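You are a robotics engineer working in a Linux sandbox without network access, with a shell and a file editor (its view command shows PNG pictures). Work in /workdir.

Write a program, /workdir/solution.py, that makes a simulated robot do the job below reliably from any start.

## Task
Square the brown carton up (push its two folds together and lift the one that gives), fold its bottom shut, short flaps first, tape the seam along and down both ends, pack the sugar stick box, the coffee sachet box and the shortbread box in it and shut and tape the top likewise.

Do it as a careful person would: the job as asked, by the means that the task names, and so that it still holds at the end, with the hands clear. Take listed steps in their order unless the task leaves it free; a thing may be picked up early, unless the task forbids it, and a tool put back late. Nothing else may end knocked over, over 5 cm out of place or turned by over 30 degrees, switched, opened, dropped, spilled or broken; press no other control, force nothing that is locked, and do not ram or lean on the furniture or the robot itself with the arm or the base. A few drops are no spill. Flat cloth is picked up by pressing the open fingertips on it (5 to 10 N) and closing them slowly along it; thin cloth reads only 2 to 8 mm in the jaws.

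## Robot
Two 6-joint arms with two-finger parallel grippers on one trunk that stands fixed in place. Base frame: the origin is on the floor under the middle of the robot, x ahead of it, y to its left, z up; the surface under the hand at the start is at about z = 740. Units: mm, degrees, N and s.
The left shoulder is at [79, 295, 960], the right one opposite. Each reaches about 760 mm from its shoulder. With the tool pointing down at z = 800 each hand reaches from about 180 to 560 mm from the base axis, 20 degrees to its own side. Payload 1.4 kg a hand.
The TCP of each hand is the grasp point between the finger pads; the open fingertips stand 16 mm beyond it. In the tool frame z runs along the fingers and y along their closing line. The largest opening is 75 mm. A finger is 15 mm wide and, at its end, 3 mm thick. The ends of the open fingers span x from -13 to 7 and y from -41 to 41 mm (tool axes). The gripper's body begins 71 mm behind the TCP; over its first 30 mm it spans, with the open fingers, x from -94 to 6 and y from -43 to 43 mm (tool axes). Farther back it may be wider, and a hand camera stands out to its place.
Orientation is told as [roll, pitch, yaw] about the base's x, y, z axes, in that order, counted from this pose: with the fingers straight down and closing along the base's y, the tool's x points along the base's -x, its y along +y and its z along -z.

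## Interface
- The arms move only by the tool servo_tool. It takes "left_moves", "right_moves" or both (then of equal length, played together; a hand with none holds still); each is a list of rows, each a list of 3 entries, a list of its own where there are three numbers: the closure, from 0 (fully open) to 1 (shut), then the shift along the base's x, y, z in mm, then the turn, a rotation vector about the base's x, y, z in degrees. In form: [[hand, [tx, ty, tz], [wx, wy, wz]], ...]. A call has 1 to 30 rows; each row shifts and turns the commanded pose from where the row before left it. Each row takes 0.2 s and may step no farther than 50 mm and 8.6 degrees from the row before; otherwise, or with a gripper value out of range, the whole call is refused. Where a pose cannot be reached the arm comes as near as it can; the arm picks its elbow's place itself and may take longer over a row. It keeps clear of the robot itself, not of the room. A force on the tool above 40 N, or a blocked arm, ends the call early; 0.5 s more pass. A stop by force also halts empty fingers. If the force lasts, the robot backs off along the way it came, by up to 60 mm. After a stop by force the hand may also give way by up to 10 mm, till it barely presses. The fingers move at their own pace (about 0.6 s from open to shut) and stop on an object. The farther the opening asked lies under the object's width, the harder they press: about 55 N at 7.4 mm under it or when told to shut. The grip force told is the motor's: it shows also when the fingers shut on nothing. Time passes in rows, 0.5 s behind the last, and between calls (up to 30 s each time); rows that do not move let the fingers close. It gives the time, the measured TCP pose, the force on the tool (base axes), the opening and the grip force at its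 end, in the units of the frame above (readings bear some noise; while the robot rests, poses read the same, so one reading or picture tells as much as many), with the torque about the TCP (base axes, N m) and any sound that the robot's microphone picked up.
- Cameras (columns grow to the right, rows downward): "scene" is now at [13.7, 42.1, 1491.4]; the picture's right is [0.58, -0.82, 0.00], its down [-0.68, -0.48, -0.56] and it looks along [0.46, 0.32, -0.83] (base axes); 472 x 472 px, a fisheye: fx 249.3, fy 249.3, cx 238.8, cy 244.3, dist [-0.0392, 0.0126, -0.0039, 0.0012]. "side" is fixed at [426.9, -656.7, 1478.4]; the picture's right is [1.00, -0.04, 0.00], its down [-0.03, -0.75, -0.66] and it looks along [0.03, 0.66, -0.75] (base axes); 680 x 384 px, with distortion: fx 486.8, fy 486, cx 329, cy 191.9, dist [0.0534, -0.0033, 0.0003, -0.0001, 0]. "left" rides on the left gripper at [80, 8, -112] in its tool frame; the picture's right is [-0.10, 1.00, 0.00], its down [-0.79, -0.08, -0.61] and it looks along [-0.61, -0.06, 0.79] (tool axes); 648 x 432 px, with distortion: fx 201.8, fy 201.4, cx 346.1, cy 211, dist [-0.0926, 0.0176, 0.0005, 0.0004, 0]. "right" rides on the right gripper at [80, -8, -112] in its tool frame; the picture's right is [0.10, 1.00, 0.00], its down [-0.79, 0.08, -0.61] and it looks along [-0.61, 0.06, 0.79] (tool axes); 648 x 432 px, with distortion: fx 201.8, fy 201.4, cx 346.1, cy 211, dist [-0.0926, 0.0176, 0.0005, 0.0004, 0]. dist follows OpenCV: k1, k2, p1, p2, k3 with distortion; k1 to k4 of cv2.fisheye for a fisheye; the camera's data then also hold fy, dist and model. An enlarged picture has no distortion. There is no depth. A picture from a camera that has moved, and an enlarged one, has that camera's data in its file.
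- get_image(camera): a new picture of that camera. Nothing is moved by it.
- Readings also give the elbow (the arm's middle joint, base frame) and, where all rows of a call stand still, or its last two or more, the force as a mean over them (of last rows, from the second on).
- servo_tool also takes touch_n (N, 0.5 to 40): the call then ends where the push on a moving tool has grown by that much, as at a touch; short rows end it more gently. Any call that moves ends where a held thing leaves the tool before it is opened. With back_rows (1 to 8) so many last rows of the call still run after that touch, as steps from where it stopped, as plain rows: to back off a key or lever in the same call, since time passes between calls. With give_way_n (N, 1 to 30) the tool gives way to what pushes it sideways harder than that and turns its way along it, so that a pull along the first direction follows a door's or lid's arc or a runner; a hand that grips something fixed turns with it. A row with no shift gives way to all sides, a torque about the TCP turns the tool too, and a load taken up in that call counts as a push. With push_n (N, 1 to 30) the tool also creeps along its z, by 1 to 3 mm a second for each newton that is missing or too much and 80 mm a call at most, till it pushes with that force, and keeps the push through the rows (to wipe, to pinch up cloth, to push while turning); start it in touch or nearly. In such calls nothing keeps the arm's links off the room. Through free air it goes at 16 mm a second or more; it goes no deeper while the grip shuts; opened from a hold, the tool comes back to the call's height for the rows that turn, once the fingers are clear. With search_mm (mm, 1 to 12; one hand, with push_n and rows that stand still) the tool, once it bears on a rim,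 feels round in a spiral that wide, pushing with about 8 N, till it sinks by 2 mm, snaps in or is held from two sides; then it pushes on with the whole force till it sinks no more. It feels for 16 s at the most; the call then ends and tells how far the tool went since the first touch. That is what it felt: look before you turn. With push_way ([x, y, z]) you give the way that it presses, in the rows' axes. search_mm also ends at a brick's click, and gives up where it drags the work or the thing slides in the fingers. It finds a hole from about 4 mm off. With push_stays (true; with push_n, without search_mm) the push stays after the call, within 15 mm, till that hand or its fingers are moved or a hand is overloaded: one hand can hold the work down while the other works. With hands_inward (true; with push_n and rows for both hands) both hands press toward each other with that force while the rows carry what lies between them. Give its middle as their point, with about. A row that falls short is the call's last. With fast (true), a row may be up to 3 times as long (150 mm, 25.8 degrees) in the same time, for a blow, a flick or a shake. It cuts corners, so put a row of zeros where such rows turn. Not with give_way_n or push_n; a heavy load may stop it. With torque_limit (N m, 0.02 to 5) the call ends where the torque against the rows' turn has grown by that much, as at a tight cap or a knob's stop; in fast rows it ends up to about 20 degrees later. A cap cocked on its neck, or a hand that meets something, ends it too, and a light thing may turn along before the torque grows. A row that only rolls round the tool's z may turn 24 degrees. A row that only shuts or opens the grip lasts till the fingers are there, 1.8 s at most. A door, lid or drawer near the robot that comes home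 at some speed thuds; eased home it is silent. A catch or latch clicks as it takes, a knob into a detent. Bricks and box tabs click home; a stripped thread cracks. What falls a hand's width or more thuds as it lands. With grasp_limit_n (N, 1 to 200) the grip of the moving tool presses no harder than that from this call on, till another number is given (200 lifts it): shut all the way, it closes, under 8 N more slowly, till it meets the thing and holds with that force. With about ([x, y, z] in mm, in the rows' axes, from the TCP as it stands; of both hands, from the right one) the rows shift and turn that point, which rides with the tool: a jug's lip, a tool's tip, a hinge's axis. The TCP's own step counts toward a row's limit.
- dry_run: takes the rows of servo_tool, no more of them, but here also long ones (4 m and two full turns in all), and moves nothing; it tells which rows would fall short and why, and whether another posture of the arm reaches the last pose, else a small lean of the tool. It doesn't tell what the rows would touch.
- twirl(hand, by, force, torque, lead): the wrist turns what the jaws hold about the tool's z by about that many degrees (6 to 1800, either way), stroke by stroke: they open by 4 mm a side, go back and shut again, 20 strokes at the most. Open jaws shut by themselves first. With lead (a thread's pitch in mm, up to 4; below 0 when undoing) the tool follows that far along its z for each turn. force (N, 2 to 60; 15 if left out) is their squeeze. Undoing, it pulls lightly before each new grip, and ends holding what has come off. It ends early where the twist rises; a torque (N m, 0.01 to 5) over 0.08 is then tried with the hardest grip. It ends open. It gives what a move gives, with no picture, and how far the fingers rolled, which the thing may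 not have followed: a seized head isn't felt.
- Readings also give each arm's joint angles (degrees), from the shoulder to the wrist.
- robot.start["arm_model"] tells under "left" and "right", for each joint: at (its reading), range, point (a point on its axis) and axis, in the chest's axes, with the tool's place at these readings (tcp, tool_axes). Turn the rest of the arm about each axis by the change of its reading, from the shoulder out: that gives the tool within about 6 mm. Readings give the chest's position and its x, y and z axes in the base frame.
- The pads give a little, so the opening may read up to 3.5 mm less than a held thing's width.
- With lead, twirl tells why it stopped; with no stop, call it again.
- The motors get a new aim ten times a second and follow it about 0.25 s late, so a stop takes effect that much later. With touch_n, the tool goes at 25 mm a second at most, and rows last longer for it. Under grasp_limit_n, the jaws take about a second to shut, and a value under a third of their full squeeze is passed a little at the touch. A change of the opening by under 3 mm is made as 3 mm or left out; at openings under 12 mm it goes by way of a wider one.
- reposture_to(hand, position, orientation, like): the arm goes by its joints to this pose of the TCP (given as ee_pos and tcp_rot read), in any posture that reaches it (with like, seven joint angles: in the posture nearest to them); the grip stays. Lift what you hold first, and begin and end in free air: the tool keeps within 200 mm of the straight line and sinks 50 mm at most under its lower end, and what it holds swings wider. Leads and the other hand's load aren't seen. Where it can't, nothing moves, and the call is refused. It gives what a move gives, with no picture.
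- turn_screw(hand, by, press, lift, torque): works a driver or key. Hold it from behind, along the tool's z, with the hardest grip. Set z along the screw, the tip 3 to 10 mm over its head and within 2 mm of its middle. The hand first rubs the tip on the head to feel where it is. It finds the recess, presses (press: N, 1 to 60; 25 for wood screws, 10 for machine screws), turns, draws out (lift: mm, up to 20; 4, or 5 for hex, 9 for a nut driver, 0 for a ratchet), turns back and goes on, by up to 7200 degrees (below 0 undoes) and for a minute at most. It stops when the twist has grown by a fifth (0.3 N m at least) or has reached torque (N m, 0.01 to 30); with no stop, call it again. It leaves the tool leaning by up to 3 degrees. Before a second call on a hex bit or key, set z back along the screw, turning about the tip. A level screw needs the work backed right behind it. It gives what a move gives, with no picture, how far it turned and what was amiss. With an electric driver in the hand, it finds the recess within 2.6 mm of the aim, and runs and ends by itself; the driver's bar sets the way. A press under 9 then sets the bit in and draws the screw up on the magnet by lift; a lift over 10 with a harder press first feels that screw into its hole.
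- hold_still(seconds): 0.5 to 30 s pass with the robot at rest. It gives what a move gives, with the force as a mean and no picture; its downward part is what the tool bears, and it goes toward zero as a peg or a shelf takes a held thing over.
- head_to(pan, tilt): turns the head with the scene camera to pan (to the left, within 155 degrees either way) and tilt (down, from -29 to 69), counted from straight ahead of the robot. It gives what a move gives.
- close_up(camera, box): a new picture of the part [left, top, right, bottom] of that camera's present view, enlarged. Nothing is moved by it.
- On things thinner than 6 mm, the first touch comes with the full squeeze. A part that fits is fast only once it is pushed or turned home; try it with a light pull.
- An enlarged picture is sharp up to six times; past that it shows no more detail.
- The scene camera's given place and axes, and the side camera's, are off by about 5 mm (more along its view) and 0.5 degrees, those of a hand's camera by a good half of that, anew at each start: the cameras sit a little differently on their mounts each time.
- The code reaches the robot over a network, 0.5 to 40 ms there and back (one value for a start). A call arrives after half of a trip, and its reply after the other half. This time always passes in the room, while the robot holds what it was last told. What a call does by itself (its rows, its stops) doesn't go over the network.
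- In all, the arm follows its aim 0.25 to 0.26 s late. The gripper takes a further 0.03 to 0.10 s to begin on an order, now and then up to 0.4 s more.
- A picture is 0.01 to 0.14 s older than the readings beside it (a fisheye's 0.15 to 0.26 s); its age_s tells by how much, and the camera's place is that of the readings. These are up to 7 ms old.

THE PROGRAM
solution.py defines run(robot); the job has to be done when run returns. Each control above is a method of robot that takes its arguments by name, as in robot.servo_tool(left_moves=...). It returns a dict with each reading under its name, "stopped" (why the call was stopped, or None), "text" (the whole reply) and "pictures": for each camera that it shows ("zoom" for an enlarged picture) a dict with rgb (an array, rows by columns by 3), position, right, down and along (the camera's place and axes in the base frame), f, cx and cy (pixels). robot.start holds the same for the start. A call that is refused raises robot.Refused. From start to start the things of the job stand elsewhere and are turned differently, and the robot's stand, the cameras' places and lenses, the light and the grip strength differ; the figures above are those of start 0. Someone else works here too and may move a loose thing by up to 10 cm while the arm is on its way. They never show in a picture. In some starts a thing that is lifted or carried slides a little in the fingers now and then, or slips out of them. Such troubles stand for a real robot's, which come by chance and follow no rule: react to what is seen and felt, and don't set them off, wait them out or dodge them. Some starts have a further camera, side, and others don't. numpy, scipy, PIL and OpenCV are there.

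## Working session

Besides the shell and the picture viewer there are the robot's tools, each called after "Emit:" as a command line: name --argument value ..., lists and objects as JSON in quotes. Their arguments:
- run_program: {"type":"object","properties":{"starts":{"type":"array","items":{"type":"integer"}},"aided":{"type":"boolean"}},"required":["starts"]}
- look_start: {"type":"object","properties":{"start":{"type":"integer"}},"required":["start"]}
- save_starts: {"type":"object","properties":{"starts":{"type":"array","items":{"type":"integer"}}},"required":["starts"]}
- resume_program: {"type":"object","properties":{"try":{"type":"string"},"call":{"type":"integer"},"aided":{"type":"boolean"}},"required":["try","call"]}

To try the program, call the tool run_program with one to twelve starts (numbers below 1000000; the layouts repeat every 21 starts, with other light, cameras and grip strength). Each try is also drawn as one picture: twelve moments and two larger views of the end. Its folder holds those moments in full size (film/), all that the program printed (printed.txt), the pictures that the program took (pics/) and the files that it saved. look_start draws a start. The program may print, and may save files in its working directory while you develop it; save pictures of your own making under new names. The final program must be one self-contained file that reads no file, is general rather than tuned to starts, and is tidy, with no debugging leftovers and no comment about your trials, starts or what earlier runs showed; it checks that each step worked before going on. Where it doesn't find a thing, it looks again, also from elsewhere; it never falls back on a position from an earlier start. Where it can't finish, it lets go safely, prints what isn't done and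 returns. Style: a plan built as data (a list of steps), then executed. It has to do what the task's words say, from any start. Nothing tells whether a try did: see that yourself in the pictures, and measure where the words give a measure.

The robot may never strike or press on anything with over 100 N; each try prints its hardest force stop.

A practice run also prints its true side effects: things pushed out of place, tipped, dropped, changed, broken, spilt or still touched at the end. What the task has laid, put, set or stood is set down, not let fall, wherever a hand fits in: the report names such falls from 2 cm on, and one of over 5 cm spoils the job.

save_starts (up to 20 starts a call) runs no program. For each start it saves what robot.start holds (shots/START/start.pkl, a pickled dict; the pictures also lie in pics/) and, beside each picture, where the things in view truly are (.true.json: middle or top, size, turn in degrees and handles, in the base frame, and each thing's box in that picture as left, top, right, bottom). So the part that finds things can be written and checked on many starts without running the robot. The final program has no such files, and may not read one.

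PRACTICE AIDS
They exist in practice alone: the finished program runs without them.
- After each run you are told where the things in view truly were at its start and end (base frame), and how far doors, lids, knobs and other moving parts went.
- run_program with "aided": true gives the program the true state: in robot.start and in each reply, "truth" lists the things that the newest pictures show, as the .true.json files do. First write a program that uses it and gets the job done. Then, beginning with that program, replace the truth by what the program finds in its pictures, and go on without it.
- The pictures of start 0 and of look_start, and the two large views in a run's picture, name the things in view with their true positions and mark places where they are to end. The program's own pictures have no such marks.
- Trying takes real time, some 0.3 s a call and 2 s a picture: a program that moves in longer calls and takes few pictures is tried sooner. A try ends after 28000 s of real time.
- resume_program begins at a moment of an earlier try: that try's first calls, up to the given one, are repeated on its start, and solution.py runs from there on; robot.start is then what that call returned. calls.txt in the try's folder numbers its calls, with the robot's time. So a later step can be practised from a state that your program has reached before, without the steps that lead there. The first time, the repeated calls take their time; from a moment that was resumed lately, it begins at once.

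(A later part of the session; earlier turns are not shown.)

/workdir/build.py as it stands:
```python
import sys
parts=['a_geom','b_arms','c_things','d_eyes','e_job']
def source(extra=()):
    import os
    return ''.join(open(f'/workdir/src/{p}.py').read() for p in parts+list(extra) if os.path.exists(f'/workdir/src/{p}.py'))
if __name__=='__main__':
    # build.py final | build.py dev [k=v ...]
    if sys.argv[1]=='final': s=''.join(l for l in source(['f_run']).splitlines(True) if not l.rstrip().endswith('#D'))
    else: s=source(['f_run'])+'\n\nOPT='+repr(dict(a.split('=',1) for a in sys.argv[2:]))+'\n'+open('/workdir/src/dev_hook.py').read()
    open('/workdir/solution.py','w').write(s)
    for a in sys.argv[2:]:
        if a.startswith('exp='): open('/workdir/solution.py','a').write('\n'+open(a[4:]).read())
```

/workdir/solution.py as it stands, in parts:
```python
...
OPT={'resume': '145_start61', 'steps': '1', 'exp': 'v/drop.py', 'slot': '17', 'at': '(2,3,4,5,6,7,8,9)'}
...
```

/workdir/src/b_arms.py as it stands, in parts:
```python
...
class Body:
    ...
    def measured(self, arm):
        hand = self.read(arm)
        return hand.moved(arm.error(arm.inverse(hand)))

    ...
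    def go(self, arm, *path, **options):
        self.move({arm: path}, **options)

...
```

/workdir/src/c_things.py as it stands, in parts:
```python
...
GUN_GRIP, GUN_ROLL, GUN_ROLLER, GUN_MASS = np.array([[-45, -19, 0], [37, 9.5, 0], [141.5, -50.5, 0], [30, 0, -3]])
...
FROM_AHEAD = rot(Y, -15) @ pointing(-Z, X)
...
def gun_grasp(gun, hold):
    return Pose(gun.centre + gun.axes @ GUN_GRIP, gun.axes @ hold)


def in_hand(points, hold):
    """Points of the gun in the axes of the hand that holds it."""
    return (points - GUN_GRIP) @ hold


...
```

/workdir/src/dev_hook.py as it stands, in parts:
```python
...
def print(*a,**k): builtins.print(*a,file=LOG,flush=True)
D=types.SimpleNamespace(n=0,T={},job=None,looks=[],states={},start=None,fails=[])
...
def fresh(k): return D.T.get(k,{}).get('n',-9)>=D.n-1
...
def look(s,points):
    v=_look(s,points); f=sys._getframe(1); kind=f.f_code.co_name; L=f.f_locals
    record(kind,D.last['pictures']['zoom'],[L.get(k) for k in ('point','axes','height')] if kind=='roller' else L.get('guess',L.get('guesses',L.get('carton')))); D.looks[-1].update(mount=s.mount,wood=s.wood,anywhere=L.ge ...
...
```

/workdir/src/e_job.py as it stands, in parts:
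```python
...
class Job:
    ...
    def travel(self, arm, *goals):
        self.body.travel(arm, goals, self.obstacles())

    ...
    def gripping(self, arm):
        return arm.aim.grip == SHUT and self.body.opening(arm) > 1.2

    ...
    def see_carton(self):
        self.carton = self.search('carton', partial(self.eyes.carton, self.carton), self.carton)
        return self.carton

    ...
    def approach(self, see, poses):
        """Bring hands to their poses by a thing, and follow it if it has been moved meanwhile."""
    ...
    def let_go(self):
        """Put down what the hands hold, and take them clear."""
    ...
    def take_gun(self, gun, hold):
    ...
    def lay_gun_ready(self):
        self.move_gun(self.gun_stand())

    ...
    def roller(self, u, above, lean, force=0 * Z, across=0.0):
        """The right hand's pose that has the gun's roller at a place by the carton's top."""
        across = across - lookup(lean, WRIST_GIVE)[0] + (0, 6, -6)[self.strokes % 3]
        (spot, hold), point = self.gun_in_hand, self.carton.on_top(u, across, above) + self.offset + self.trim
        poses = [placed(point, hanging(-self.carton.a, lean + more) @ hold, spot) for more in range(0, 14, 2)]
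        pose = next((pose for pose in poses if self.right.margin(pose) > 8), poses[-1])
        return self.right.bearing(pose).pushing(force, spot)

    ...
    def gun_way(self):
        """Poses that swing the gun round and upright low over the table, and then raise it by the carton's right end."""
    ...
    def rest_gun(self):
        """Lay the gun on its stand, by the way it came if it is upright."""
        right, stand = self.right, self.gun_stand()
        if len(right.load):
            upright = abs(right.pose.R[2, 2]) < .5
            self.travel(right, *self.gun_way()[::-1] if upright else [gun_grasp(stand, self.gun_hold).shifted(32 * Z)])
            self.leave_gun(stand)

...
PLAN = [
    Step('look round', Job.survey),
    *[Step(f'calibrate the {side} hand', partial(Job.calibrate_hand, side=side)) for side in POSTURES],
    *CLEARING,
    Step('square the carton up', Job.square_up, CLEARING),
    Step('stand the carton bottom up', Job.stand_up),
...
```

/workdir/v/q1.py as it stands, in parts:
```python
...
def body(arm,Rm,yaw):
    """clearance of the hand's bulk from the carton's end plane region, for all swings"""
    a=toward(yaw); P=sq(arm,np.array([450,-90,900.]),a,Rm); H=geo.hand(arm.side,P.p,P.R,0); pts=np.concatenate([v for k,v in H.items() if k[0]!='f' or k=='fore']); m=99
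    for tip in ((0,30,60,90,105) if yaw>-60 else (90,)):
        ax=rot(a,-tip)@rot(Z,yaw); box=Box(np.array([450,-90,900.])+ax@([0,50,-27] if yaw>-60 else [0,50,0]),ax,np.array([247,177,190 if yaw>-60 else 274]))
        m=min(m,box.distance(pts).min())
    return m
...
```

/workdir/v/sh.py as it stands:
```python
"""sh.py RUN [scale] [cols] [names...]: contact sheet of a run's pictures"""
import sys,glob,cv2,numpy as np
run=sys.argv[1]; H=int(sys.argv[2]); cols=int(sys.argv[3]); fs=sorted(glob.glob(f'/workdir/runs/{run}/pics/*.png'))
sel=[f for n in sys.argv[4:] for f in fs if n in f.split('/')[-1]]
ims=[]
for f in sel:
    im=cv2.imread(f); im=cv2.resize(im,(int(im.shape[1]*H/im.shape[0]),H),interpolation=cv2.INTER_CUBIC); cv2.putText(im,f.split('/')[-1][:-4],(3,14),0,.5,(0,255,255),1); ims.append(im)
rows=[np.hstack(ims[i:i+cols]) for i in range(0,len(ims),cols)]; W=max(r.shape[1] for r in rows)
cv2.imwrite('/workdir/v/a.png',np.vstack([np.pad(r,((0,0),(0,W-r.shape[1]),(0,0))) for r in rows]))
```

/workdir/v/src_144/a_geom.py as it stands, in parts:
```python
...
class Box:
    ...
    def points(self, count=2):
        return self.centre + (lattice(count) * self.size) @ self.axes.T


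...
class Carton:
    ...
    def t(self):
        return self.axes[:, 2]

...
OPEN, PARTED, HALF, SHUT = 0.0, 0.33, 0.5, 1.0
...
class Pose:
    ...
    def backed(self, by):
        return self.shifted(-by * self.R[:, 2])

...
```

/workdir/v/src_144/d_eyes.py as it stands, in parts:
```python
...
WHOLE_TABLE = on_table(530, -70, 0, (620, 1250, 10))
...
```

```bash
cd /workdir && ls runs/151_start61/pics | grep png | tail -12 | tr '\n' ' '; python3 v/sh.py 151_start61 500 3 $(ls runs/151_start61/pics | grep png | tail -6 | head -3 | sed 's/.png//')
```

```text
481_zoom.png 482_zoom.png 483_zoom.png 484_zoom.png 489_zoom.png 490_zoom.png 491_zoom.png 497_scene.png 498_zoom.png 499_side.png 500_zoom.png 501_zoom.png 
```

View /workdir/v/a.png

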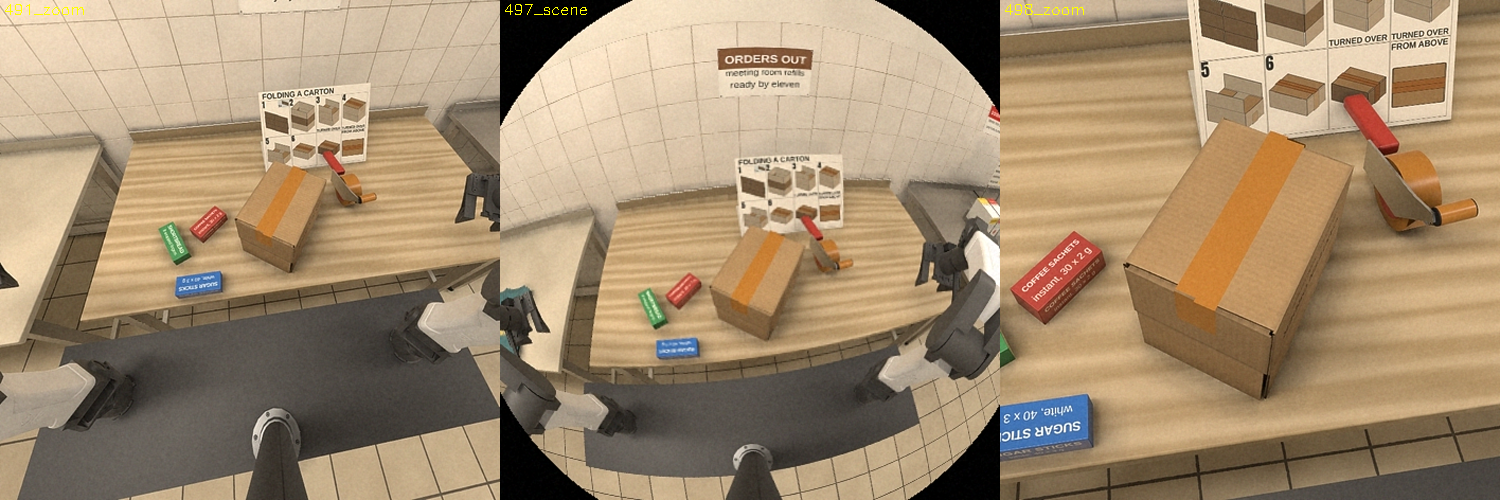

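```bash
cd /workdir && cat > v/cyc.py <<'E'
def experiment(job):
    right=job.right
    def gunstate():
        job.eyes.look(WHOLE_TABLE.points()); t=D.T['red tape gun']; return f"{np.array(t['centre']).round()} yaw {t['yaw']} tilt {t['tilt']} fresh {fresh('red tape gun')}"
    for k in range(int(OPT['n'])):
        try:
            job.see_carton(); job.lay_gun_ready()
            gun=job.approach(job.see_gun,lambda gun:{right:gun_grasp(gun,FROM_AHEAD).backed(80).gripping(OPEN)})
            job.take_gun(gun,FROM_AHEAD); job.gun_in_hand=in_hand(GUN_ROLLER,FROM_AHEAD),FROM_AHEAD; job.offset=job.trim=0*Z
            job.travel(right,*job.gun_way())
            S=((80,35,14),(-40,35,28),(-165,35,35),(-165,-50,35))
            job.go(right,*[job.roller(*s) for s in S+S[-2::-1]+((190,35,0),)],step=28)
            job.rest_gun(); print(k,'ok',gunstate())
        except Trouble as e:
            print(k,'TROUBLE',e,job.body.measured(right).p.round(),gunstate()); job.let_go(); print('   after',gunstate())
            if 'left' not in str(e): return
PLAN[int(OPT['slot'])].action=experiment
E
python3 build.py dev resume=145_start61 steps=1 exp=v/cyc.py slot=17 n=25
```

```text
(no output)
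```

Emit:
resume_program --try "145_start61" --call 346 --aided true

```text
start 61: the program ran to its end; ended at 1718 s after 401 calls; force stops 0; side effects: none; picture: runs/152_start61/film.png
truly, at the start (base frame, mm): brown carton middle [459.0, -134.0, 742.0], turned -69.0 degrees; sugar stick box middle [308.0, 67.0, 758.0], turned 102.0 degrees; brown carton inside top [418.0, -150.0, 828.0], turned -69.0 degrees; coffee sachet box middle [484.0, 119.0, 760.0], turned -74.0 degrees; shortbread box middle [437.0, 260.0, 757.0], turned -154.0 degrees; brown carton front bottom flap middle [372.0, -167.0, 742.0], turned to 0.0 degrees (shut 90.0, open 0.0); brown carton left bottom flap middle [363.0, -133.0, 749.0], turned to 0.0 degrees (shut 90.0, open 0.0); brown carton back bottom flap middle [433.0, -326.0, 752.0], turned to 0.0 degrees (shut 90.0, open 0.0); brown carton left wall middle [447.0, -101.0, 749.0], turned to 2.0 degrees (shut 90.0, open 0.0); brown carton back wall middle [520.0, -292.0, 752.0], turned to 178.0 degrees (shut 90.0, open 0.0); brown carton front top flap middle [547.0, -100.0, 742.0], turned to 0.0 degrees (shut 90.0, open 0.0); brown carton left top flap middle [531.0, -69.0, 749.0], turned to 0.0 degrees (shut 90.0, open 0.0); brown carton back top flap middle [608.0, -259.0, 752.0], turned to 0.0 degrees (shut 90.0, open 0.0); red tape gun middle [474.0, -510.0, 769.0], turned 14.0 degrees; leaflet middle [795.0, -278.0, 873.0], turned -90.0 degrees
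truly, at the end (base frame, mm): brown carton middle [389.0, -162.0, 876.0], turned -34.0 degrees; sugar stick box middle [290.0, 174.0, 758.0], turned 90.0 degrees; brown carton inside top [437.0, -90.0, 921.0], turned -34.0 degrees; coffee sachet box middle [489.0, 150.0, 760.0], turned -46.0 degrees; shortbread box middle [437.0, 260.0, 757.0], turned -154.0 degrees; red tape gun middle [466.0, -423.0, 769.0], turned 56.0 degrees; brown carton front top flap middle [389.0, -161.0, 783.0], turned to 0.9 degrees (shut 90.0, open 0.0); brown carton front bottom flap middle [413.0, -126.0, 927.0], turned to 90.1 degrees (shut 90.0, open 0.0); leaflet middle [795.0, -278.0, 873.0], turned -90.0 degrees; brown carton back bottom flap middle [466.0, -56.0, 927.0], turned to 90.2 degrees (shut 90.0, open 0.0); brown carton left bottom flap middle [373.0, -48.0, 923.0], turned to 89.9 degrees (shut 90.0, open 0.0); brown carton back wall middle [490.0, -21.0, 876.0], turned to 91.8 degrees (shut 90.0, open 0.0); brown carton back top flap middle [490.0, -21.0, 783.0], turned to 0.2 degrees (shut 90.0, open 0.0)
truly, parts that move: brown carton front bottom flap turns from 90 (shut) to 0 (open) degrees: 0 at the start, 0 to 90.1 on the way, 90.1 at the end; brown carton left bottom flap turns from 90 (shut) to 0 (open) degrees: 0 at the start, 0 to 90 on the way, 89.9 at the end; brown carton back bottom flap turns from 90 (shut) to 0 (open) degrees: 0 at the start, 0 to 90.2 on the way, 90.2 at the end; brown carton left wall turns from 90 (shut) to 0 (open) degrees: 2 at the start, 2 to 88.2 on the way, 88.2 at the end; brown carton back wall turns from 90 (shut) to 0 (open) degrees: 178 at the start, 91.8 to 178 on the way, 91.8 at the end; brown carton front top flap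 turns from 90 (shut) to 0 (open) degrees: 0 at the start, 0 to 0.9 on the way, 0.9 at the end; brown carton left top flap turns from 90 (shut) to 0 (open) degrees: 0 at the start, 0 to 0 on the way, -0 at the end; brown carton back top flap turns from 90 (shut) to 0 (open) degrees: 0 at the start, 0 to 0.2 on the way, 0.2 at the end
0 troubles | 17 #742 t=1718 tip the carton over: (440,-92) yaw  | stops 1
```

```bash
cd /workdir && r=$(ls -d runs/152*); cat $r/log.txt | cut -c1-160
```

```text
resumed 145_start61 346
0 ok [ 464. -426.  769.] yaw 56.0 tilt 0 fresh True
1 ok [ 458. -425.  769.] yaw 56.0 tilt 0 fresh True
2 ok [ 466. -422.  769.] yaw 56.0 tilt 0 fresh True
3 ok [ 456. -425.  769.] yaw 55.0 tilt 0 fresh True
4 ok [ 464. -423.  769.] yaw 56.0 tilt 0 fresh True
5 ok [ 457. -423.  769.] yaw 55.0 tilt 0 fresh True
6 ok [ 455. -425.  769.] yaw 55.0 tilt 0 fresh True
7 ok [ 472. -417.  769.] yaw 56.0 tilt 0 fresh True
8 ok [ 455. -423.  769.] yaw 55.0 tilt 0 fresh True
9 ok [ 454. -423.  769.] yaw 55.0 tilt 0 fresh True
10 ok [ 459. -423.  769.] yaw 56.0 tilt 0 fresh True
  stop 528 stopped in row 6 (right hand): the held thing left the tool; the commanded pose is now the measured one
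  !! 528 ['experiment:2301', 'f:2273'] the held thing has left the fingers
11 TROUBLE the held thing has left the fingers [ 447. -465.  821.] [ 456. -428.  769.] yaw 61.0 tilt 0 fresh True
   after [ 456. -428.  769.] yaw 61.0 tilt 0 fresh True
12 ok [ 457. -424.  769.] yaw 55.0 tilt 0 fresh True
13 ok [ 469. -415.  769.] yaw 55.0 tilt 0 fresh True
14 ok [ 464. -422.  769.] yaw 56.0 tilt 0 fresh True
15 ok [ 456. -427.  769.] yaw 55.0 tilt 0 fresh True
16 ok [ 461. -421.  769.] yaw 55.0 tilt 0 fresh True
17 ok [ 457. -424.  769.] yaw 55.0 tilt 0 fresh True
18 ok [ 469. -423.  769.] yaw 56.0 tilt 0 fresh True
19 ok [ 463. -425.  769.] yaw 56.0 tilt 0 fresh True
20 ok [ 457. -424.  769.] yaw 55.0 tilt 0 fresh True
21 ok [ 456. -425.  769.] yaw 55.0 tilt 0 fresh True
22 ok [ 456. -425.  769.] yaw 56.0 tilt 0 fresh True
23 ok [ 461. -424.  769.] yaw 56.0 tilt 0 fresh True
24 ok [ 466. -423.  769.] yaw 56.0 tilt 0 fresh True
17 #742 t=1718 tip the carton over: (440,-92) yaw -34 l90 r90 f90 b90  
```

```bash
cd /workdir && python3 build.py dev && cat sm.sh
```

```text
#!/bin/bash
# sm.sh PREFIX : only the unusual lines of the logs
for d in $(ls -d runs/${1}*); do echo "== $d"; grep -E "FAILED|!!|  stop|moved|NOT SEEN|Error|line |Not done|packed and|tape the|tint|  hand |calibrate \[" $d/log.txt | grep -v "^Could\|(448,-95) yaw -45 l86 r86 f90 b90 -> (4[67].,-[78].)" | cut -c1-150 | sed 's/  */ /g;s/\. / /g;s/\.\]/]/g;s/\[ /[/g;s/; the commanded.*//;s/l90 r90 f90 b90/shut/g' | awk '/tint/{m=99;for(i=2;i<=NF;i++){g=$i;gsub(/[^0-9-]/,"",g);if(g+0<m)m=g+0}; printf " tintmin %d\n",m;next}/ hand (left|right)/{m=0;split($0,p,"[");n=split(p[3],q," ");for(i=1;i<=n;i++)if(q[i]+0>m)m=q[i]+0; print " hand",$2,$3,$4,"max",m;next}/tape the (top|bottom):.*rr/{n=gsub(/r/,"r",$0); print $1,$2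,$3,$6,$7,$9,n"r",gsub(/snap/,"")"snap";next}{print}' | awk '/^ (hand|tintmin|see [0-9]* calibrate)/{printf "%s;",$0;next}{print}'; done
```

Emit:
run_program --starts '[80,77,68,70,71,72]' --aided true

```text
start 80: the program ran to its end; ended at 1168 s after 563 calls; force stops 0; side effects: none; picture: runs/153_start80/film.png
truly, at the start (base frame, mm): brown carton middle [336.0, -73.0, 742.0], turned -89.0 degrees; sugar stick box middle [271.0, 160.0, 758.0], turned -99.0 degrees; brown carton inside top [291.0, -74.0, 828.0], turned -89.0 degrees; coffee sachet box middle [377.0, 213.0, 760.0], turned 115.0 degrees; shortbread box middle [530.0, 180.0, 757.0], turned -92.0 degrees; brown carton left bottom flap middle [245.0, -40.0, 749.0], turned to 0.0 degrees (shut 90.0, open 0.0); brown carton front bottom flap middle [242.0, -75.0, 742.0], turned to 0.0 degrees (shut 90.0, open 0.0); brown carton left wall middle [335.0, -38.0, 749.0], turned to 2.0 degrees (shut 90.0, open 0.0); brown carton left top flap middle [425.0, -37.0, 749.0], turned to 0.0 degrees (shut 90.0, open 0.0); brown carton back bottom flap middle [245.0, -245.0, 752.0], turned to 0.0 degrees (shut 90.0, open 0.0); brown carton front top flap middle [430.0, -72.0, 742.0], turned to 0.0 degrees (shut 90.0, open 0.0); brown carton back wall middle [338.0, -243.0, 752.0], turned to 178.0 degrees (shut 90.0, open 0.0); brown carton right bottom flap middle [249.0, -280.0, 745.0], turned to -0.0 degrees (shut 90.0, open 0.0); brown carton right wall middle [339.0, -278.0, 745.0], turned to 2.0 degrees (shut 90.0, open 0.0); brown carton back top flap middle [432.0, -242.0, 752.0], turned to 0.0 degrees (shut 90.0, open 0.0); brown carton right top flap middle [429.0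, -277.0, 745.0], turned to -0.0 degrees (shut 90.0, open 0.0)
truly, at the end (base frame, mm): brown carton middle [444.0, -110.0, 792.0], turned -52.0 degrees; sugar stick box middle [442.0, -186.0, 765.0], turned -52.0 degrees; brown carton inside top [376.0, -163.0, 748.0], turned -52.0 degrees; coffee sachet box middle [381.0, -231.0, 767.0], turned 130.0 degrees; shortbread box middle [383.0, -228.0, 804.0], turned -51.0 degrees; brown carton back wall middle [311.0, -221.0, 792.0], turned to 92.0 degrees (shut 90.0, open 0.0); red tape gun middle [528.0, -551.0, 769.0], turned 0.0 degrees; brown carton back top flap middle [345.0, -194.0, 843.0], turned to 90.1 degrees (shut 90.0, open 0.0); brown carton right top flap middle [425.0, -229.0, 839.0], turned to 90.0 degrees (shut 90.0, open 0.0); brown carton right wall middle [452.0, -262.0, 792.0], turned to 88.0 degrees (shut 90.0, open 0.0); brown carton right bottom flap middle [425.0, -229.0, 745.0], turned to 89.7 degrees (shut 90.0, open 0.0); brown carton back bottom flap middle [345.0, -194.0, 742.0], turned to 90.0 degrees (shut 90.0, open 0.0); brown carton front top flap middle [410.0, -137.0, 843.0], turned to 90.2 degrees (shut 90.0, open 0.0)
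truly, parts that move: brown carton left bottom flap turns from 90 (shut) to 0 (open) degrees: 0 at the start, 0 to 143.4 on the way, 89.7 at the end; brown carton front bottom flap turns from 90 (shut) to 0 (open) degrees: 0 at the start, -0.4 to 90.3 on the way, 90 at the end; brown carton left wall turns from 90 (shut) to 0 (open) degrees: 2 at the start, 2 to 135 on the way, 88 at the end; brown carton left top flap turns from 90 (shut) to 0 (open) degrees: 0 at the start, 0 to 145.2 on the way, 90 at the end; brown carton back bottom flap turns from 90 (shut) to 0 (open) degrees: 0 at the start, -3.2 to 90.3 on the way, 90 at the end; brown carton front top flap turns from 90 (shut) to 0 (open) degrees: 0 at the start, -3.1 to 90.3 on the way, 90.2 at the end; brown carton back wall turns from 90 (shut) to 0 (open) degrees: 178 at the start, 45 to 178 on the way, 92 at the end; brown carton right bottom flap turns from 90 (shut) to 0 (open) degrees: -0 at the start, -0.1 to 91.2 on the way, 89.7 at the end
0 troubles | The carton is packed and taped. | stops 0

start 77: the program ran to its end; ended at 1317 s after 629 calls; force stops 0; side effects: none; picture: runs/153_start77/film.png
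truly, at the start (base frame, mm): brown carton middle [502.0, -170.0, 742.0], turned -94.0 degrees; sugar stick box middle [718.0, -134.0, 758.0], turned -38.0 degrees; brown carton inside top [458.0, -166.0, 828.0], turned -94.0 degrees; coffee sachet box middle [550.0, 93.0, 760.0], turned -94.0 degrees; shortbread box middle [672.0, 132.0, 757.0], turned 129.0 degrees; brown carton front bottom flap middle [408.0, -162.0, 742.0], turned to 0.0 degrees (shut 90.0, open 0.0); brown carton back bottom flap middle [395.0, -332.0, 752.0], turned to 0.0 degrees (shut 90.0, open 0.0); brown carton left bottom flap middle [415.0, -128.0, 749.0], turned to 0.0 degrees (shut 90.0, open 0.0); brown carton back wall middle [489.0, -339.0, 752.0], turned to 178.0 degrees (shut 90.0, open 0.0); brown carton left wall middle [505.0, -135.0, 749.0], turned to 2.0 degrees (shut 90.0, open 0.0); brown carton front top flap middle [596.0, -177.0, 742.0], turned to 0.0 degrees (shut 90.0, open 0.0); brown carton back top flap middle [582.0, -346.0, 752.0], turned to 0.0 degrees (shut 90.0, open 0.0); brown carton left top flap middle [594.0, -142.0, 749.0], turned to 0.0 degrees (shut 90.0, open 0.0)
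truly, at the end (base frame, mm): brown carton middle [485.0, -15.0, 792.0], turned -35.0 degrees; sugar stick box middle [500.0, -88.0, 765.0], turned -37.0 degrees; brown carton inside top [435.0, -86.0, 748.0], turned -35.0 degrees; coffee sachet box middle [458.0, -150.0, 767.0], turned -37.0 degrees; shortbread box middle [457.0, -145.0, 804.0], turned 145.0 degrees; brown carton back wall middle [385.0, -157.0, 792.0], turned to 90.5 degrees (shut 90.0, open 0.0); brown carton back top flap middle [410.0, -122.0, 843.0], turned to 90.2 degrees (shut 90.0, open 0.0)
truly, parts that move: brown carton front bottom flap turns from 90 (shut) to 0 (open) degrees: 0 at the start, -0.9 to 90.3 on the way, 90 at the end; brown carton back bottom flap turns from 90 (shut) to 0 (open) degrees: 0 at the start, -2.8 to 90.3 on the way, 90 at the end; brown carton left bottom flap turns from 90 (shut) to 0 (open) degrees: 0 at the start, 0 to 141.4 on the way, 89.8 at the end; brown carton back wall turns from 90 (shut) to 0 (open) degrees: 178 at the start, 45 to 178 on the way, 90.5 at the end; brown carton left wall turns from 90 (shut) to 0 (open) degrees: 2 at the start, 2 to 135 on the way, 89.5 at the end; brown carton front top flap turns from 90 (shut) to 0 (open) degrees: 0 at the start, -2.8 to 90.3 on the way, 90.3 at the end; brown carton back top flap turns from 90 (shut) to 0 (open) degrees: 0 at the start, -1.2 to 90.3 on the way, 90.2 at the end; brown carton left top flap turns from 90 (shut) to 0 (open) degrees: 0 at the start, 0 to 145.5 on the way, 90 at the end
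0 troubles | The carton is packed and taped. | stops 0

start 68: the program ran to its end; ended at 1317 s after 648 calls; force stops 0; side effects: none; picture: runs/153_start68/film.png
truly, at the start (base frame, mm): brown carton middle [473.0, -170.0, 742.0], turned -81.0 degrees; sugar stick box middle [483.0, 202.0, 758.0], turned -169.0 degrees; brown carton inside top [429.0, -177.0, 828.0], turned -81.0 degrees; coffee sachet box middle [754.0, 114.0, 760.0], turned 80.0 degrees; shortbread box middle [615.0, 42.0, 757.0], turned 88.0 degrees; brown carton left bottom flap middle [379.0, -149.0, 749.0], turned to 0.0 degrees (shut 90.0, open 0.0); brown carton front bottom flap middle [381.0, -184.0, 742.0], turned to 0.0 degrees (shut 90.0, open 0.0); brown carton left wall middle [468.0, -136.0, 749.0], turned to 2.0 degrees (shut 90.0, open 0.0); brown carton back bottom flap middle [406.0, -352.0, 752.0], turned to 0.0 degrees (shut 90.0, open 0.0); brown carton left top flap middle [557.0, -122.0, 749.0], turned to 0.0 degrees (shut 90.0, open 0.0); brown carton right bottom flap middle [415.0, -386.0, 745.0], turned to -0.0 degrees (shut 90.0, open 0.0); brown carton back wall middle [499.0, -338.0, 752.0], turned to 178.0 degrees (shut 90.0, open 0.0); brown carton front top flap middle [566.0, -157.0, 742.0], turned to 0.0 degrees (shut 90.0, open 0.0); brown carton right wall middle [504.0, -373.0, 745.0], turned to 2.0 degrees (shut 90.0, open 0.0); brown carton back top flap middle [591.0, -325.0, 752.0], turned to 0.0 degrees (shut 90.0, open 0.0); brown carton right top flap middle [593.0, -360.0, 745.0], turned to -0.0 degrees (shut 90.0, open 0.0)
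truly, at the end (base frame, mm): brown carton middle [490.0, -13.0, 792.0], turned -37.0 degrees; sugar stick box middle [503.0, -81.0, 765.0], turned 142.0 degrees; brown carton inside top [438.0, -82.0, 748.0], turned -37.0 degrees; coffee sachet box middle [458.0, -144.0, 767.0], turned 143.0 degrees; shortbread box middle [462.0, -142.0, 804.0], turned 143.0 degrees; brown carton back wall middle [391.0, -156.0, 792.0], turned to 92.2 degrees (shut 90.0, open 0.0); brown carton back top flap middle [417.0, -121.0, 843.0], turned to 90.2 degrees (shut 90.0, open 0.0); red tape gun middle [637.0, -601.0, 769.0], turned 7.0 degrees
truly, parts that move: brown carton left bottom flap turns from 90 (shut) to 0 (open) degrees: 0 at the start, 0 to 143.6 on the way, 89.7 at the end; brown carton front bottom flap turns from 90 (shut) to 0 (open) degrees: 0 at the start, -0.6 to 90.3 on the way, 90 at the end; brown carton left wall turns from 90 (shut) to 0 (open) degrees: 2 at the start, 2 to 135 on the way, 87.8 at the end; brown carton back bottom flap turns from 90 (shut) to 0 (open) degrees: 0 at the start, -3.2 to 90.3 on the way, 90 at the end; brown carton left top flap turns from 90 (shut) to 0 (open) degrees: 0 at the start, 0 to 142.9 on the way, 90 at the end; brown carton right bottom flap turns from 90 (shut) to 0 (open) degrees: -0 at the start, -0 to 94.8 on the way, 89.7 at the end; brown carton back wall turns from 90 (shut) to 0 (open) degrees: 178 at the start, 45 to 178 on the way, 92.2 at the end; brown carton front top flap turns from 90 (shut) to 0 (open) degrees: 0 at the start, -2.8 to 90.3 on the way, 90.2 at the end
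0 troubles | The carton is packed and taped. | stops 0

start 70: the program ran to its end; ended at 1214 s after 594 calls; force stops 0; side effects: none; picture: runs/153_start70/film.png
truly, at the start (base frame, mm): brown carton middle [467.0, -54.0, 742.0], turned -89.0 degrees; sugar stick box middle [324.0, 317.0, 758.0], turned -13.0 degrees; brown carton inside top [422.0, -55.0, 828.0], turned -89.0 degrees; coffee sachet box middle [484.0, 147.0, 760.0], turned -59.0 degrees; shortbread box middle [641.0, 289.0, 757.0], turned -82.0 degrees; brown carton left bottom flap middle [376.0, -20.0, 749.0], turned to 0.0 degrees (shut 90.0, open 0.0); brown carton front bottom flap middle [373.0, -55.0, 742.0], turned to 0.0 degrees (shut 90.0, open 0.0); brown carton back bottom flap middle [376.0, -225.0, 752.0], turned to 0.0 degrees (shut 90.0, open 0.0); brown carton left wall middle [466.0, -19.0, 749.0], turned to 2.0 degrees (shut 90.0, open 0.0); brown carton right bottom flap middle [381.0, -260.0, 745.0], turned to -0.0 degrees (shut 90.0, open 0.0); brown carton back wall middle [470.0, -224.0, 752.0], turned to 178.0 degrees (shut 90.0, open 0.0); brown carton left top flap middle [556.0, -17.0, 749.0], turned to 0.0 degrees (shut 90.0, open 0.0); brown carton right wall middle [471.0, -259.0, 745.0], turned to 2.0 degrees (shut 90.0, open 0.0); brown carton front top flap middle [561.0, -52.0, 742.0], turned to 0.0 degrees (shut 90.0, open 0.0); brown carton back top flap middle [564.0, -222.0, 752.0], turned to 0.0 degrees (shut 90.0, open 0.0); brown carton right top flap middle [561.0, -257.0, 745.0], turned to -0.0 degrees (shut 90.0, open 0.0)
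truly, at the end (base frame, mm): brown carton middle [488.0, -13.0, 792.0], turned -36.0 degrees; sugar stick box middle [501.0, -82.0, 765.0], turned -37.0 degrees; brown carton inside top [436.0, -83.0, 748.0], turned -36.0 degrees; coffee sachet box middle [459.0, -147.0, 767.0], turned -36.0 degrees; shortbread box middle [462.0, -142.0, 804.0], turned -36.0 degrees; red tape gun middle [575.0, -505.0, 769.0], turned -4.0 degrees; brown carton back wall middle [390.0, -157.0, 792.0], turned to 92.1 degrees (shut 90.0, open 0.0); brown carton back top flap middle [416.0, -122.0, 843.0], turned to 90.2 degrees (shut 90.0, open 0.0)
truly, parts that move: brown carton left bottom flap turns from 90 (shut) to 0 (open) degrees: 0 at the start, 0 to 144.7 on the way, 89.7 at the end; brown carton front bottom flap turns from 90 (shut) to 0 (open) degrees: 0 at the start, -0.4 to 90.3 on the way, 90 at the end; brown carton back bottom flap turns from 90 (shut) to 0 (open) degrees: 0 at the start, -3.2 to 90.3 on the way, 90 at the end; brown carton left wall turns from 90 (shut) to 0 (open) degrees: 2 at the start, 2 to 135 on the way, 87.9 at the end; brown carton right bottom flap turns from 90 (shut) to 0 (open) degrees: -0 at the start, -0 to 97.3 on the way, 89.7 at the end; brown carton back wall turns from 90 (shut) to 0 (open) degrees: 178 at the start, 45 to 178 on the way, 92.1 at the end; brown carton left top flap turns from 90 (shut) to 0 (open) degrees: 0 at the start, 0 to 143.7 on the way, 90 at the end; brown carton right wall turns from 90 (shut) to 0 (open) degrees: 2 at the start, 2 to 135 on the way, 87.9 at the end
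0 troubles | The carton is packed and taped. | stops 0

start 71: the program ran to its end; ended at 1268 s after 608 calls; force stops 0; side effects: none; picture: runs/153_start71/film.png
truly, at the start (base frame, mm): brown carton middle [494.0, -222.0, 742.0], turned -95.0 degrees; sugar stick box middle [482.0, 182.0, 758.0], turned 104.0 degrees; brown carton inside top [449.0, -217.0, 828.0], turned -95.0 degrees; coffee sachet box middle [521.0, 38.0, 760.0], turned 155.0 degrees; shortbread box middle [616.0, 170.0, 757.0], turned 24.0 degrees; brown carton left bottom flap middle [408.0, -178.0, 749.0], turned to 0.0 degrees (shut 90.0, open 0.0); brown carton front bottom flap middle [400.0, -213.0, 742.0], turned to 0.0 degrees (shut 90.0, open 0.0); brown carton left wall middle [497.0, -187.0, 749.0], turned to 2.0 degrees (shut 90.0, open 0.0); brown carton back bottom flap middle [384.0, -382.0, 752.0], turned to 0.0 degrees (shut 90.0, open 0.0); brown carton right bottom flap middle [385.0, -417.0, 745.0], turned to -0.0 degrees (shut 90.0, open 0.0); brown carton left top flap middle [587.0, -195.0, 749.0], turned to 0.0 degrees (shut 90.0, open 0.0); brown carton back wall middle [477.0, -391.0, 752.0], turned to 178.0 degrees (shut 90.0, open 0.0); brown carton front top flap middle [587.0, -231.0, 742.0], turned to 0.0 degrees (shut 90.0, open 0.0); brown carton right wall middle [474.0, -426.0, 745.0], turned to 2.0 degrees (shut 90.0, open 0.0)
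truly, at the end (base frame, mm): brown carton middle [489.0, -11.0, 792.0], turned -35.0 degrees; sugar stick box middle [504.0, -83.0, 765.0], turned 145.0 degrees; brown carton inside top [440.0, -83.0, 748.0], turned -35.0 degrees; coffee sachet box middle [466.0, -148.0, 767.0], turned 146.0 degrees; shortbread box middle [463.0, -143.0, 804.0], turned -34.0 degrees; red tape gun middle [504.0, -634.0, 769.0], turned 15.0 degrees; brown carton back wall middle [393.0, -156.0, 792.0], turned to 91.1 degrees (shut 90.0, open 0.0)
truly, parts that move: brown carton left bottom flap turns from 90 (shut) to 0 (open) degrees: 0 at the start, 0 to 141.8 on the way, 89.7 at the end; brown carton front bottom flap turns from 90 (shut) to 0 (open) degrees: 0 at the start, -0.5 to 90.3 on the way, 90 at the end; brown carton left wall turns from 90 (shut) to 0 (open) degrees: 2 at the start, 2 to 135 on the way, 88.9 at the end; brown carton back bottom flap turns from 90 (shut) to 0 (open) degrees: 0 at the start, -2.9 to 90.3 on the way, 90 at the end; brown carton right bottom flap turns from 90 (shut) to 0 (open) degrees: -0 at the start, -0 to 93.7 on the way, 89.7 at the end; brown carton left top flap turns from 90 (shut) to 0 (open) degrees: 0 at the start, 0 to 143.8 on the way, 90 at the end; brown carton back wall turns from 90 (shut) to 0 (open) degrees: 178 at the start, 45 to 178 on the way, 91.1 at the end; brown carton front top flap turns from 90 (shut) to 0 (open) degrees: 0 at the start, -2.7 to 90.3 on the way, 90.2 at the end
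0 troubles | The carton is packed and taped. | stops 0

start 72: the program ran to its end; ended at 1324 s after 636 calls; force stops 0; side effects: none; picture: runs/153_start72/film.png
truly, at the start (base frame, mm): brown carton middle [349.0, -172.0, 742.0], turned -77.0 degrees; sugar stick box middle [351.0, 130.0, 758.0], turned 121.0 degrees; brown carton inside top [305.0, -182.0, 828.0], turned -77.0 degrees; coffee sachet box middle [514.0, 32.0, 760.0], turned 95.0 degrees; shortbread box middle [654.0, 10.0, 757.0], turned -157.0 degrees; brown carton left bottom flap middle [253.0, -158.0, 749.0], turned to 0.0 degrees (shut 90.0, open 0.0); brown carton front bottom flap middle [257.0, -193.0, 742.0], turned to 0.0 degrees (shut 90.0, open 0.0); brown carton left wall middle [341.0, -138.0, 749.0], turned to 2.0 degrees (shut 90.0, open 0.0); brown carton left top flap middle [429.0, -118.0, 749.0], turned to 0.0 degrees (shut 90.0, open 0.0); brown carton back bottom flap middle [294.0, -358.0, 752.0], turned to 0.0 degrees (shut 90.0, open 0.0); brown carton front top flap middle [440.0, -152.0, 742.0], turned to 0.0 degrees (shut 90.0, open 0.0); brown carton back wall middle [386.0, -338.0, 752.0], turned to 178.0 degrees (shut 90.0, open 0.0); brown carton right bottom flap middle [306.0, -392.0, 745.0], turned to -0.0 degrees (shut 90.0, open 0.0); brown carton right wall middle [394.0, -372.0, 745.0], turned to 2.0 degrees (shut 90.0, open 0.0); brown carton back top flap middle [478.0, -317.0, 752.0], turned to 0.0 degrees (shut 90.0, open 0.0); brown carton right top flap middle [481.0, -353.0, 745.0], turned to -0.0 degrees (shut 90.0, open 0.0)
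truly, at the end (base frame, mm): brown carton middle [481.0, -14.0, 792.0], turned -35.0 degrees; sugar stick box middle [500.0, -86.0, 765.0], turned 145.0 degrees; brown carton inside top [431.0, -85.0, 748.0], turned -35.0 degrees; coffee sachet box middle [453.0, -147.0, 767.0], turned 145.0 degrees; shortbread box middle [455.0, -143.0, 804.0], turned 145.0 degrees; red tape gun middle [569.0, -603.0, 769.0], turned 18.0 degrees; brown carton back wall middle [385.0, -159.0, 792.0], turned to 92.1 degrees (shut 90.0, open 0.0); brown carton back top flap middle [410.0, -124.0, 843.0], turned to 90.1 degrees (shut 90.0, open 0.0)
truly, parts that move: brown carton left bottom flap turns from 90 (shut) to 0 (open) degrees: 0 at the start, 0 to 144.8 on the way, 89.7 at the end; brown carton front bottom flap turns from 90 (shut) to 0 (open) degrees: 0 at the start, -0.8 to 90.3 on the way, 90 at the end; brown carton left wall turns from 90 (shut) to 0 (open) degrees: 2 at the start, 2 to 135 on the way, 87.9 at the end; brown carton left top flap turns from 90 (shut) to 0 (open) degrees: 0 at the start, 0 to 144.6 on the way, 90 at the end; brown carton back bottom flap turns from 90 (shut) to 0 (open) degrees: 0 at the start, -3 to 90.3 on the way, 90 at the end; brown carton front top flap turns from 90 (shut) to 0 (open) degrees: 0 at the start, -2.6 to 90.3 on the way, 90.3 at the end; brown carton back wall turns from 90 (shut) to 0 (open) degrees: 178 at the start, 45 to 178 on the way, 92.1 at the end; brown carton right bottom flap turns from 90 (shut) to 0 (open) degrees: -0 at the start, -0 to 96.4 on the way, 89.7 at the end
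0 troubles | The carton is packed and taped. | stops 0
```

```bash
cd /workdir && ./sm.sh 153
```

```text
== runs/153_start68
 see 9 calibrate [2.9 -3.8 -6.1] [0.24, 0.25, -0.22]; hand left 12 0.91 max 13; hand right 12 0.96 max 13; see 128 goods sho moved [-93.2 59.5]
 see 154 goods cof moved [-138.2 48.2]
14 #376 t=742 bottom: (440,-88) -35 19r 1snap
 tintmin 12; tintmin 17;28 #624 t=1266 top: (440,-84) -37 20r 2snap
 tintmin 12; tintmin 16;The carton is packed and taped.
== runs/153_start70
 see 9 calibrate [-0.8 -0.7 -4.7] [-0.03, 0.11, 0.23]; hand left 12 0.93 max 14; hand right 12 0.85 max 13; see 130 goods sho moved [-97 72.5]
14 #326 t=641 bottom: (440,-92) -36 19r 1snap
 tintmin 14; tintmin 15;28 #570 t=1164 top: (439,-85) -36 21r 2snap
 tintmin 12; tintmin 12;The carton is packed and taped.
== runs/153_start71
 see 9 calibrate [-0.5 -0.9 -5.3] [-0.02, 0.01, 0.21]; hand left 12 0.87 max 5; hand right 12 0.94 max 8;14 #339 t=676 bottom: (440,-93) -34 20r 1snap
 tintmin 14; tintmin 16;28 #584 t=1213 top: (441,-84) -35 20r 2snap
 tintmin 12; tintmin 15;The carton is packed and taped.
== runs/153_start72
 see 9 calibrate [0.8 -0.5 -3.2] [-0.05, -0.01, -0.05]; hand left 12 0.94 max 14; hand right 12 0.95 max 12; see 145 goods sho moved [-3.7 76.8]
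 see 169 goods sho moved [-124.5 76.9]
14 #365 t=745 bottom: (443,-90) -34 21r 1snap
 tintmin 14; tintmin 16;28 #612 t=1270 top: (433,-86) -36 21r 2snap
 tintmin 11; tintmin 15;The carton is packed and taped.
== runs/153_start77
 see 9 calibrate [1.6 1.4 -4.7] [-0.21, 0.38, 0.16]; hand left 12 0.9 max 23; hand right 12 0.94 max 11; see 129 goods sug [8.6 -0 0.8] sho moved [-122.7 42.8]
 see 141 goods sug [7.3 0.5 -0.2] sug moved [-80.3 169.6]
 see 165 goods sug moved [-105.7 91 ]
14 #358 t=738 bottom: (437,-90) -35 22r 1snap
 tintmin 13; tintmin 15;28 #605 t=1264 top: (435,-86) -36 21r 2snap
 tintmin 12; tintmin 15;The carton is packed and taped.
== runs/153_start80
 see 9 calibrate [-0.1 -0.8 3.9] [0.09, 0.14, 0.05]; hand left 12 0.95 max 5; hand right 11 0.92 max 11;14 #292 t=586 bottom: (373,-170) -52 19r 1snap
 tintmin 13; tintmin 12;28 #539 t=1116 top: (378,-166) -52 20r 4snap
 tintmin 12; tintmin 12;The carton is packed and taped.
```

```bash
cd /workdir; ls; wc -l src/*.py; ls v | head -80; cp -r src v/src_153
```

```text
__pycache__
bot.py
build.py
dev.py
dry.py
dry2.py
dry3.py
ed.py
fitk.py
geo.py
gun.py
kin.py
lab.py
last.sh
lib0.py
log.txt
looks.py
mont.py
overview.py
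pics
pm.py
pr.sh
raw.pkl
runs
s2.py
shots
sm.sh
solution.py
src
srch.py
srch1.py
srch2.py
st.py
start0
stn.py
tk.sh
tp2.py
track.txt
v
vis.py
   280 src/a_geom.py
   313 src/b_arms.py
    53 src/c_things.py
   403 src/d_eyes.py
   187 src/dev_hook.py
  1032 src/e_job.py
    19 src/f_run.py
  2287 total
Q.pkl
a.png
b.png
c1.py
c2.py
c3.py
c4.py
c5.py
c6.py
c7.py
c8.py
c9.py
cams.pkl
cyc.py
drop.py
dry5.txt
e1.py
e3.py
ed1.py
ed10.py
ed11.py
ed12.py
ed13.py
ed14.py
ed2.py
ed3.py
ed4.py
ed5.py
ed6.py
ed7.py
ed8.py
ed9.py
end.py
erect025.py
f1.py
f2.py
f3.py
f4.py
f5.py
final_144.py
fitbody.py
g1.py
g2.py
h1.py
h10.py
h2.py
h3.py
h4.py
h5.py
h6.py
h7.py
h8.py
h9.py
k1.pkl
k1.py
k2.py
l1.py
lay.pkl
m1.py
m2.py
o1
o1.txt
o2
o2.txt
p1.py
p2.py
p3.py
p4.py
q1.py
r1.py
rows.pkl
sh.py
sol.py
src_116
src_118
src_122
src_129
src_133
src_142
src_144
```

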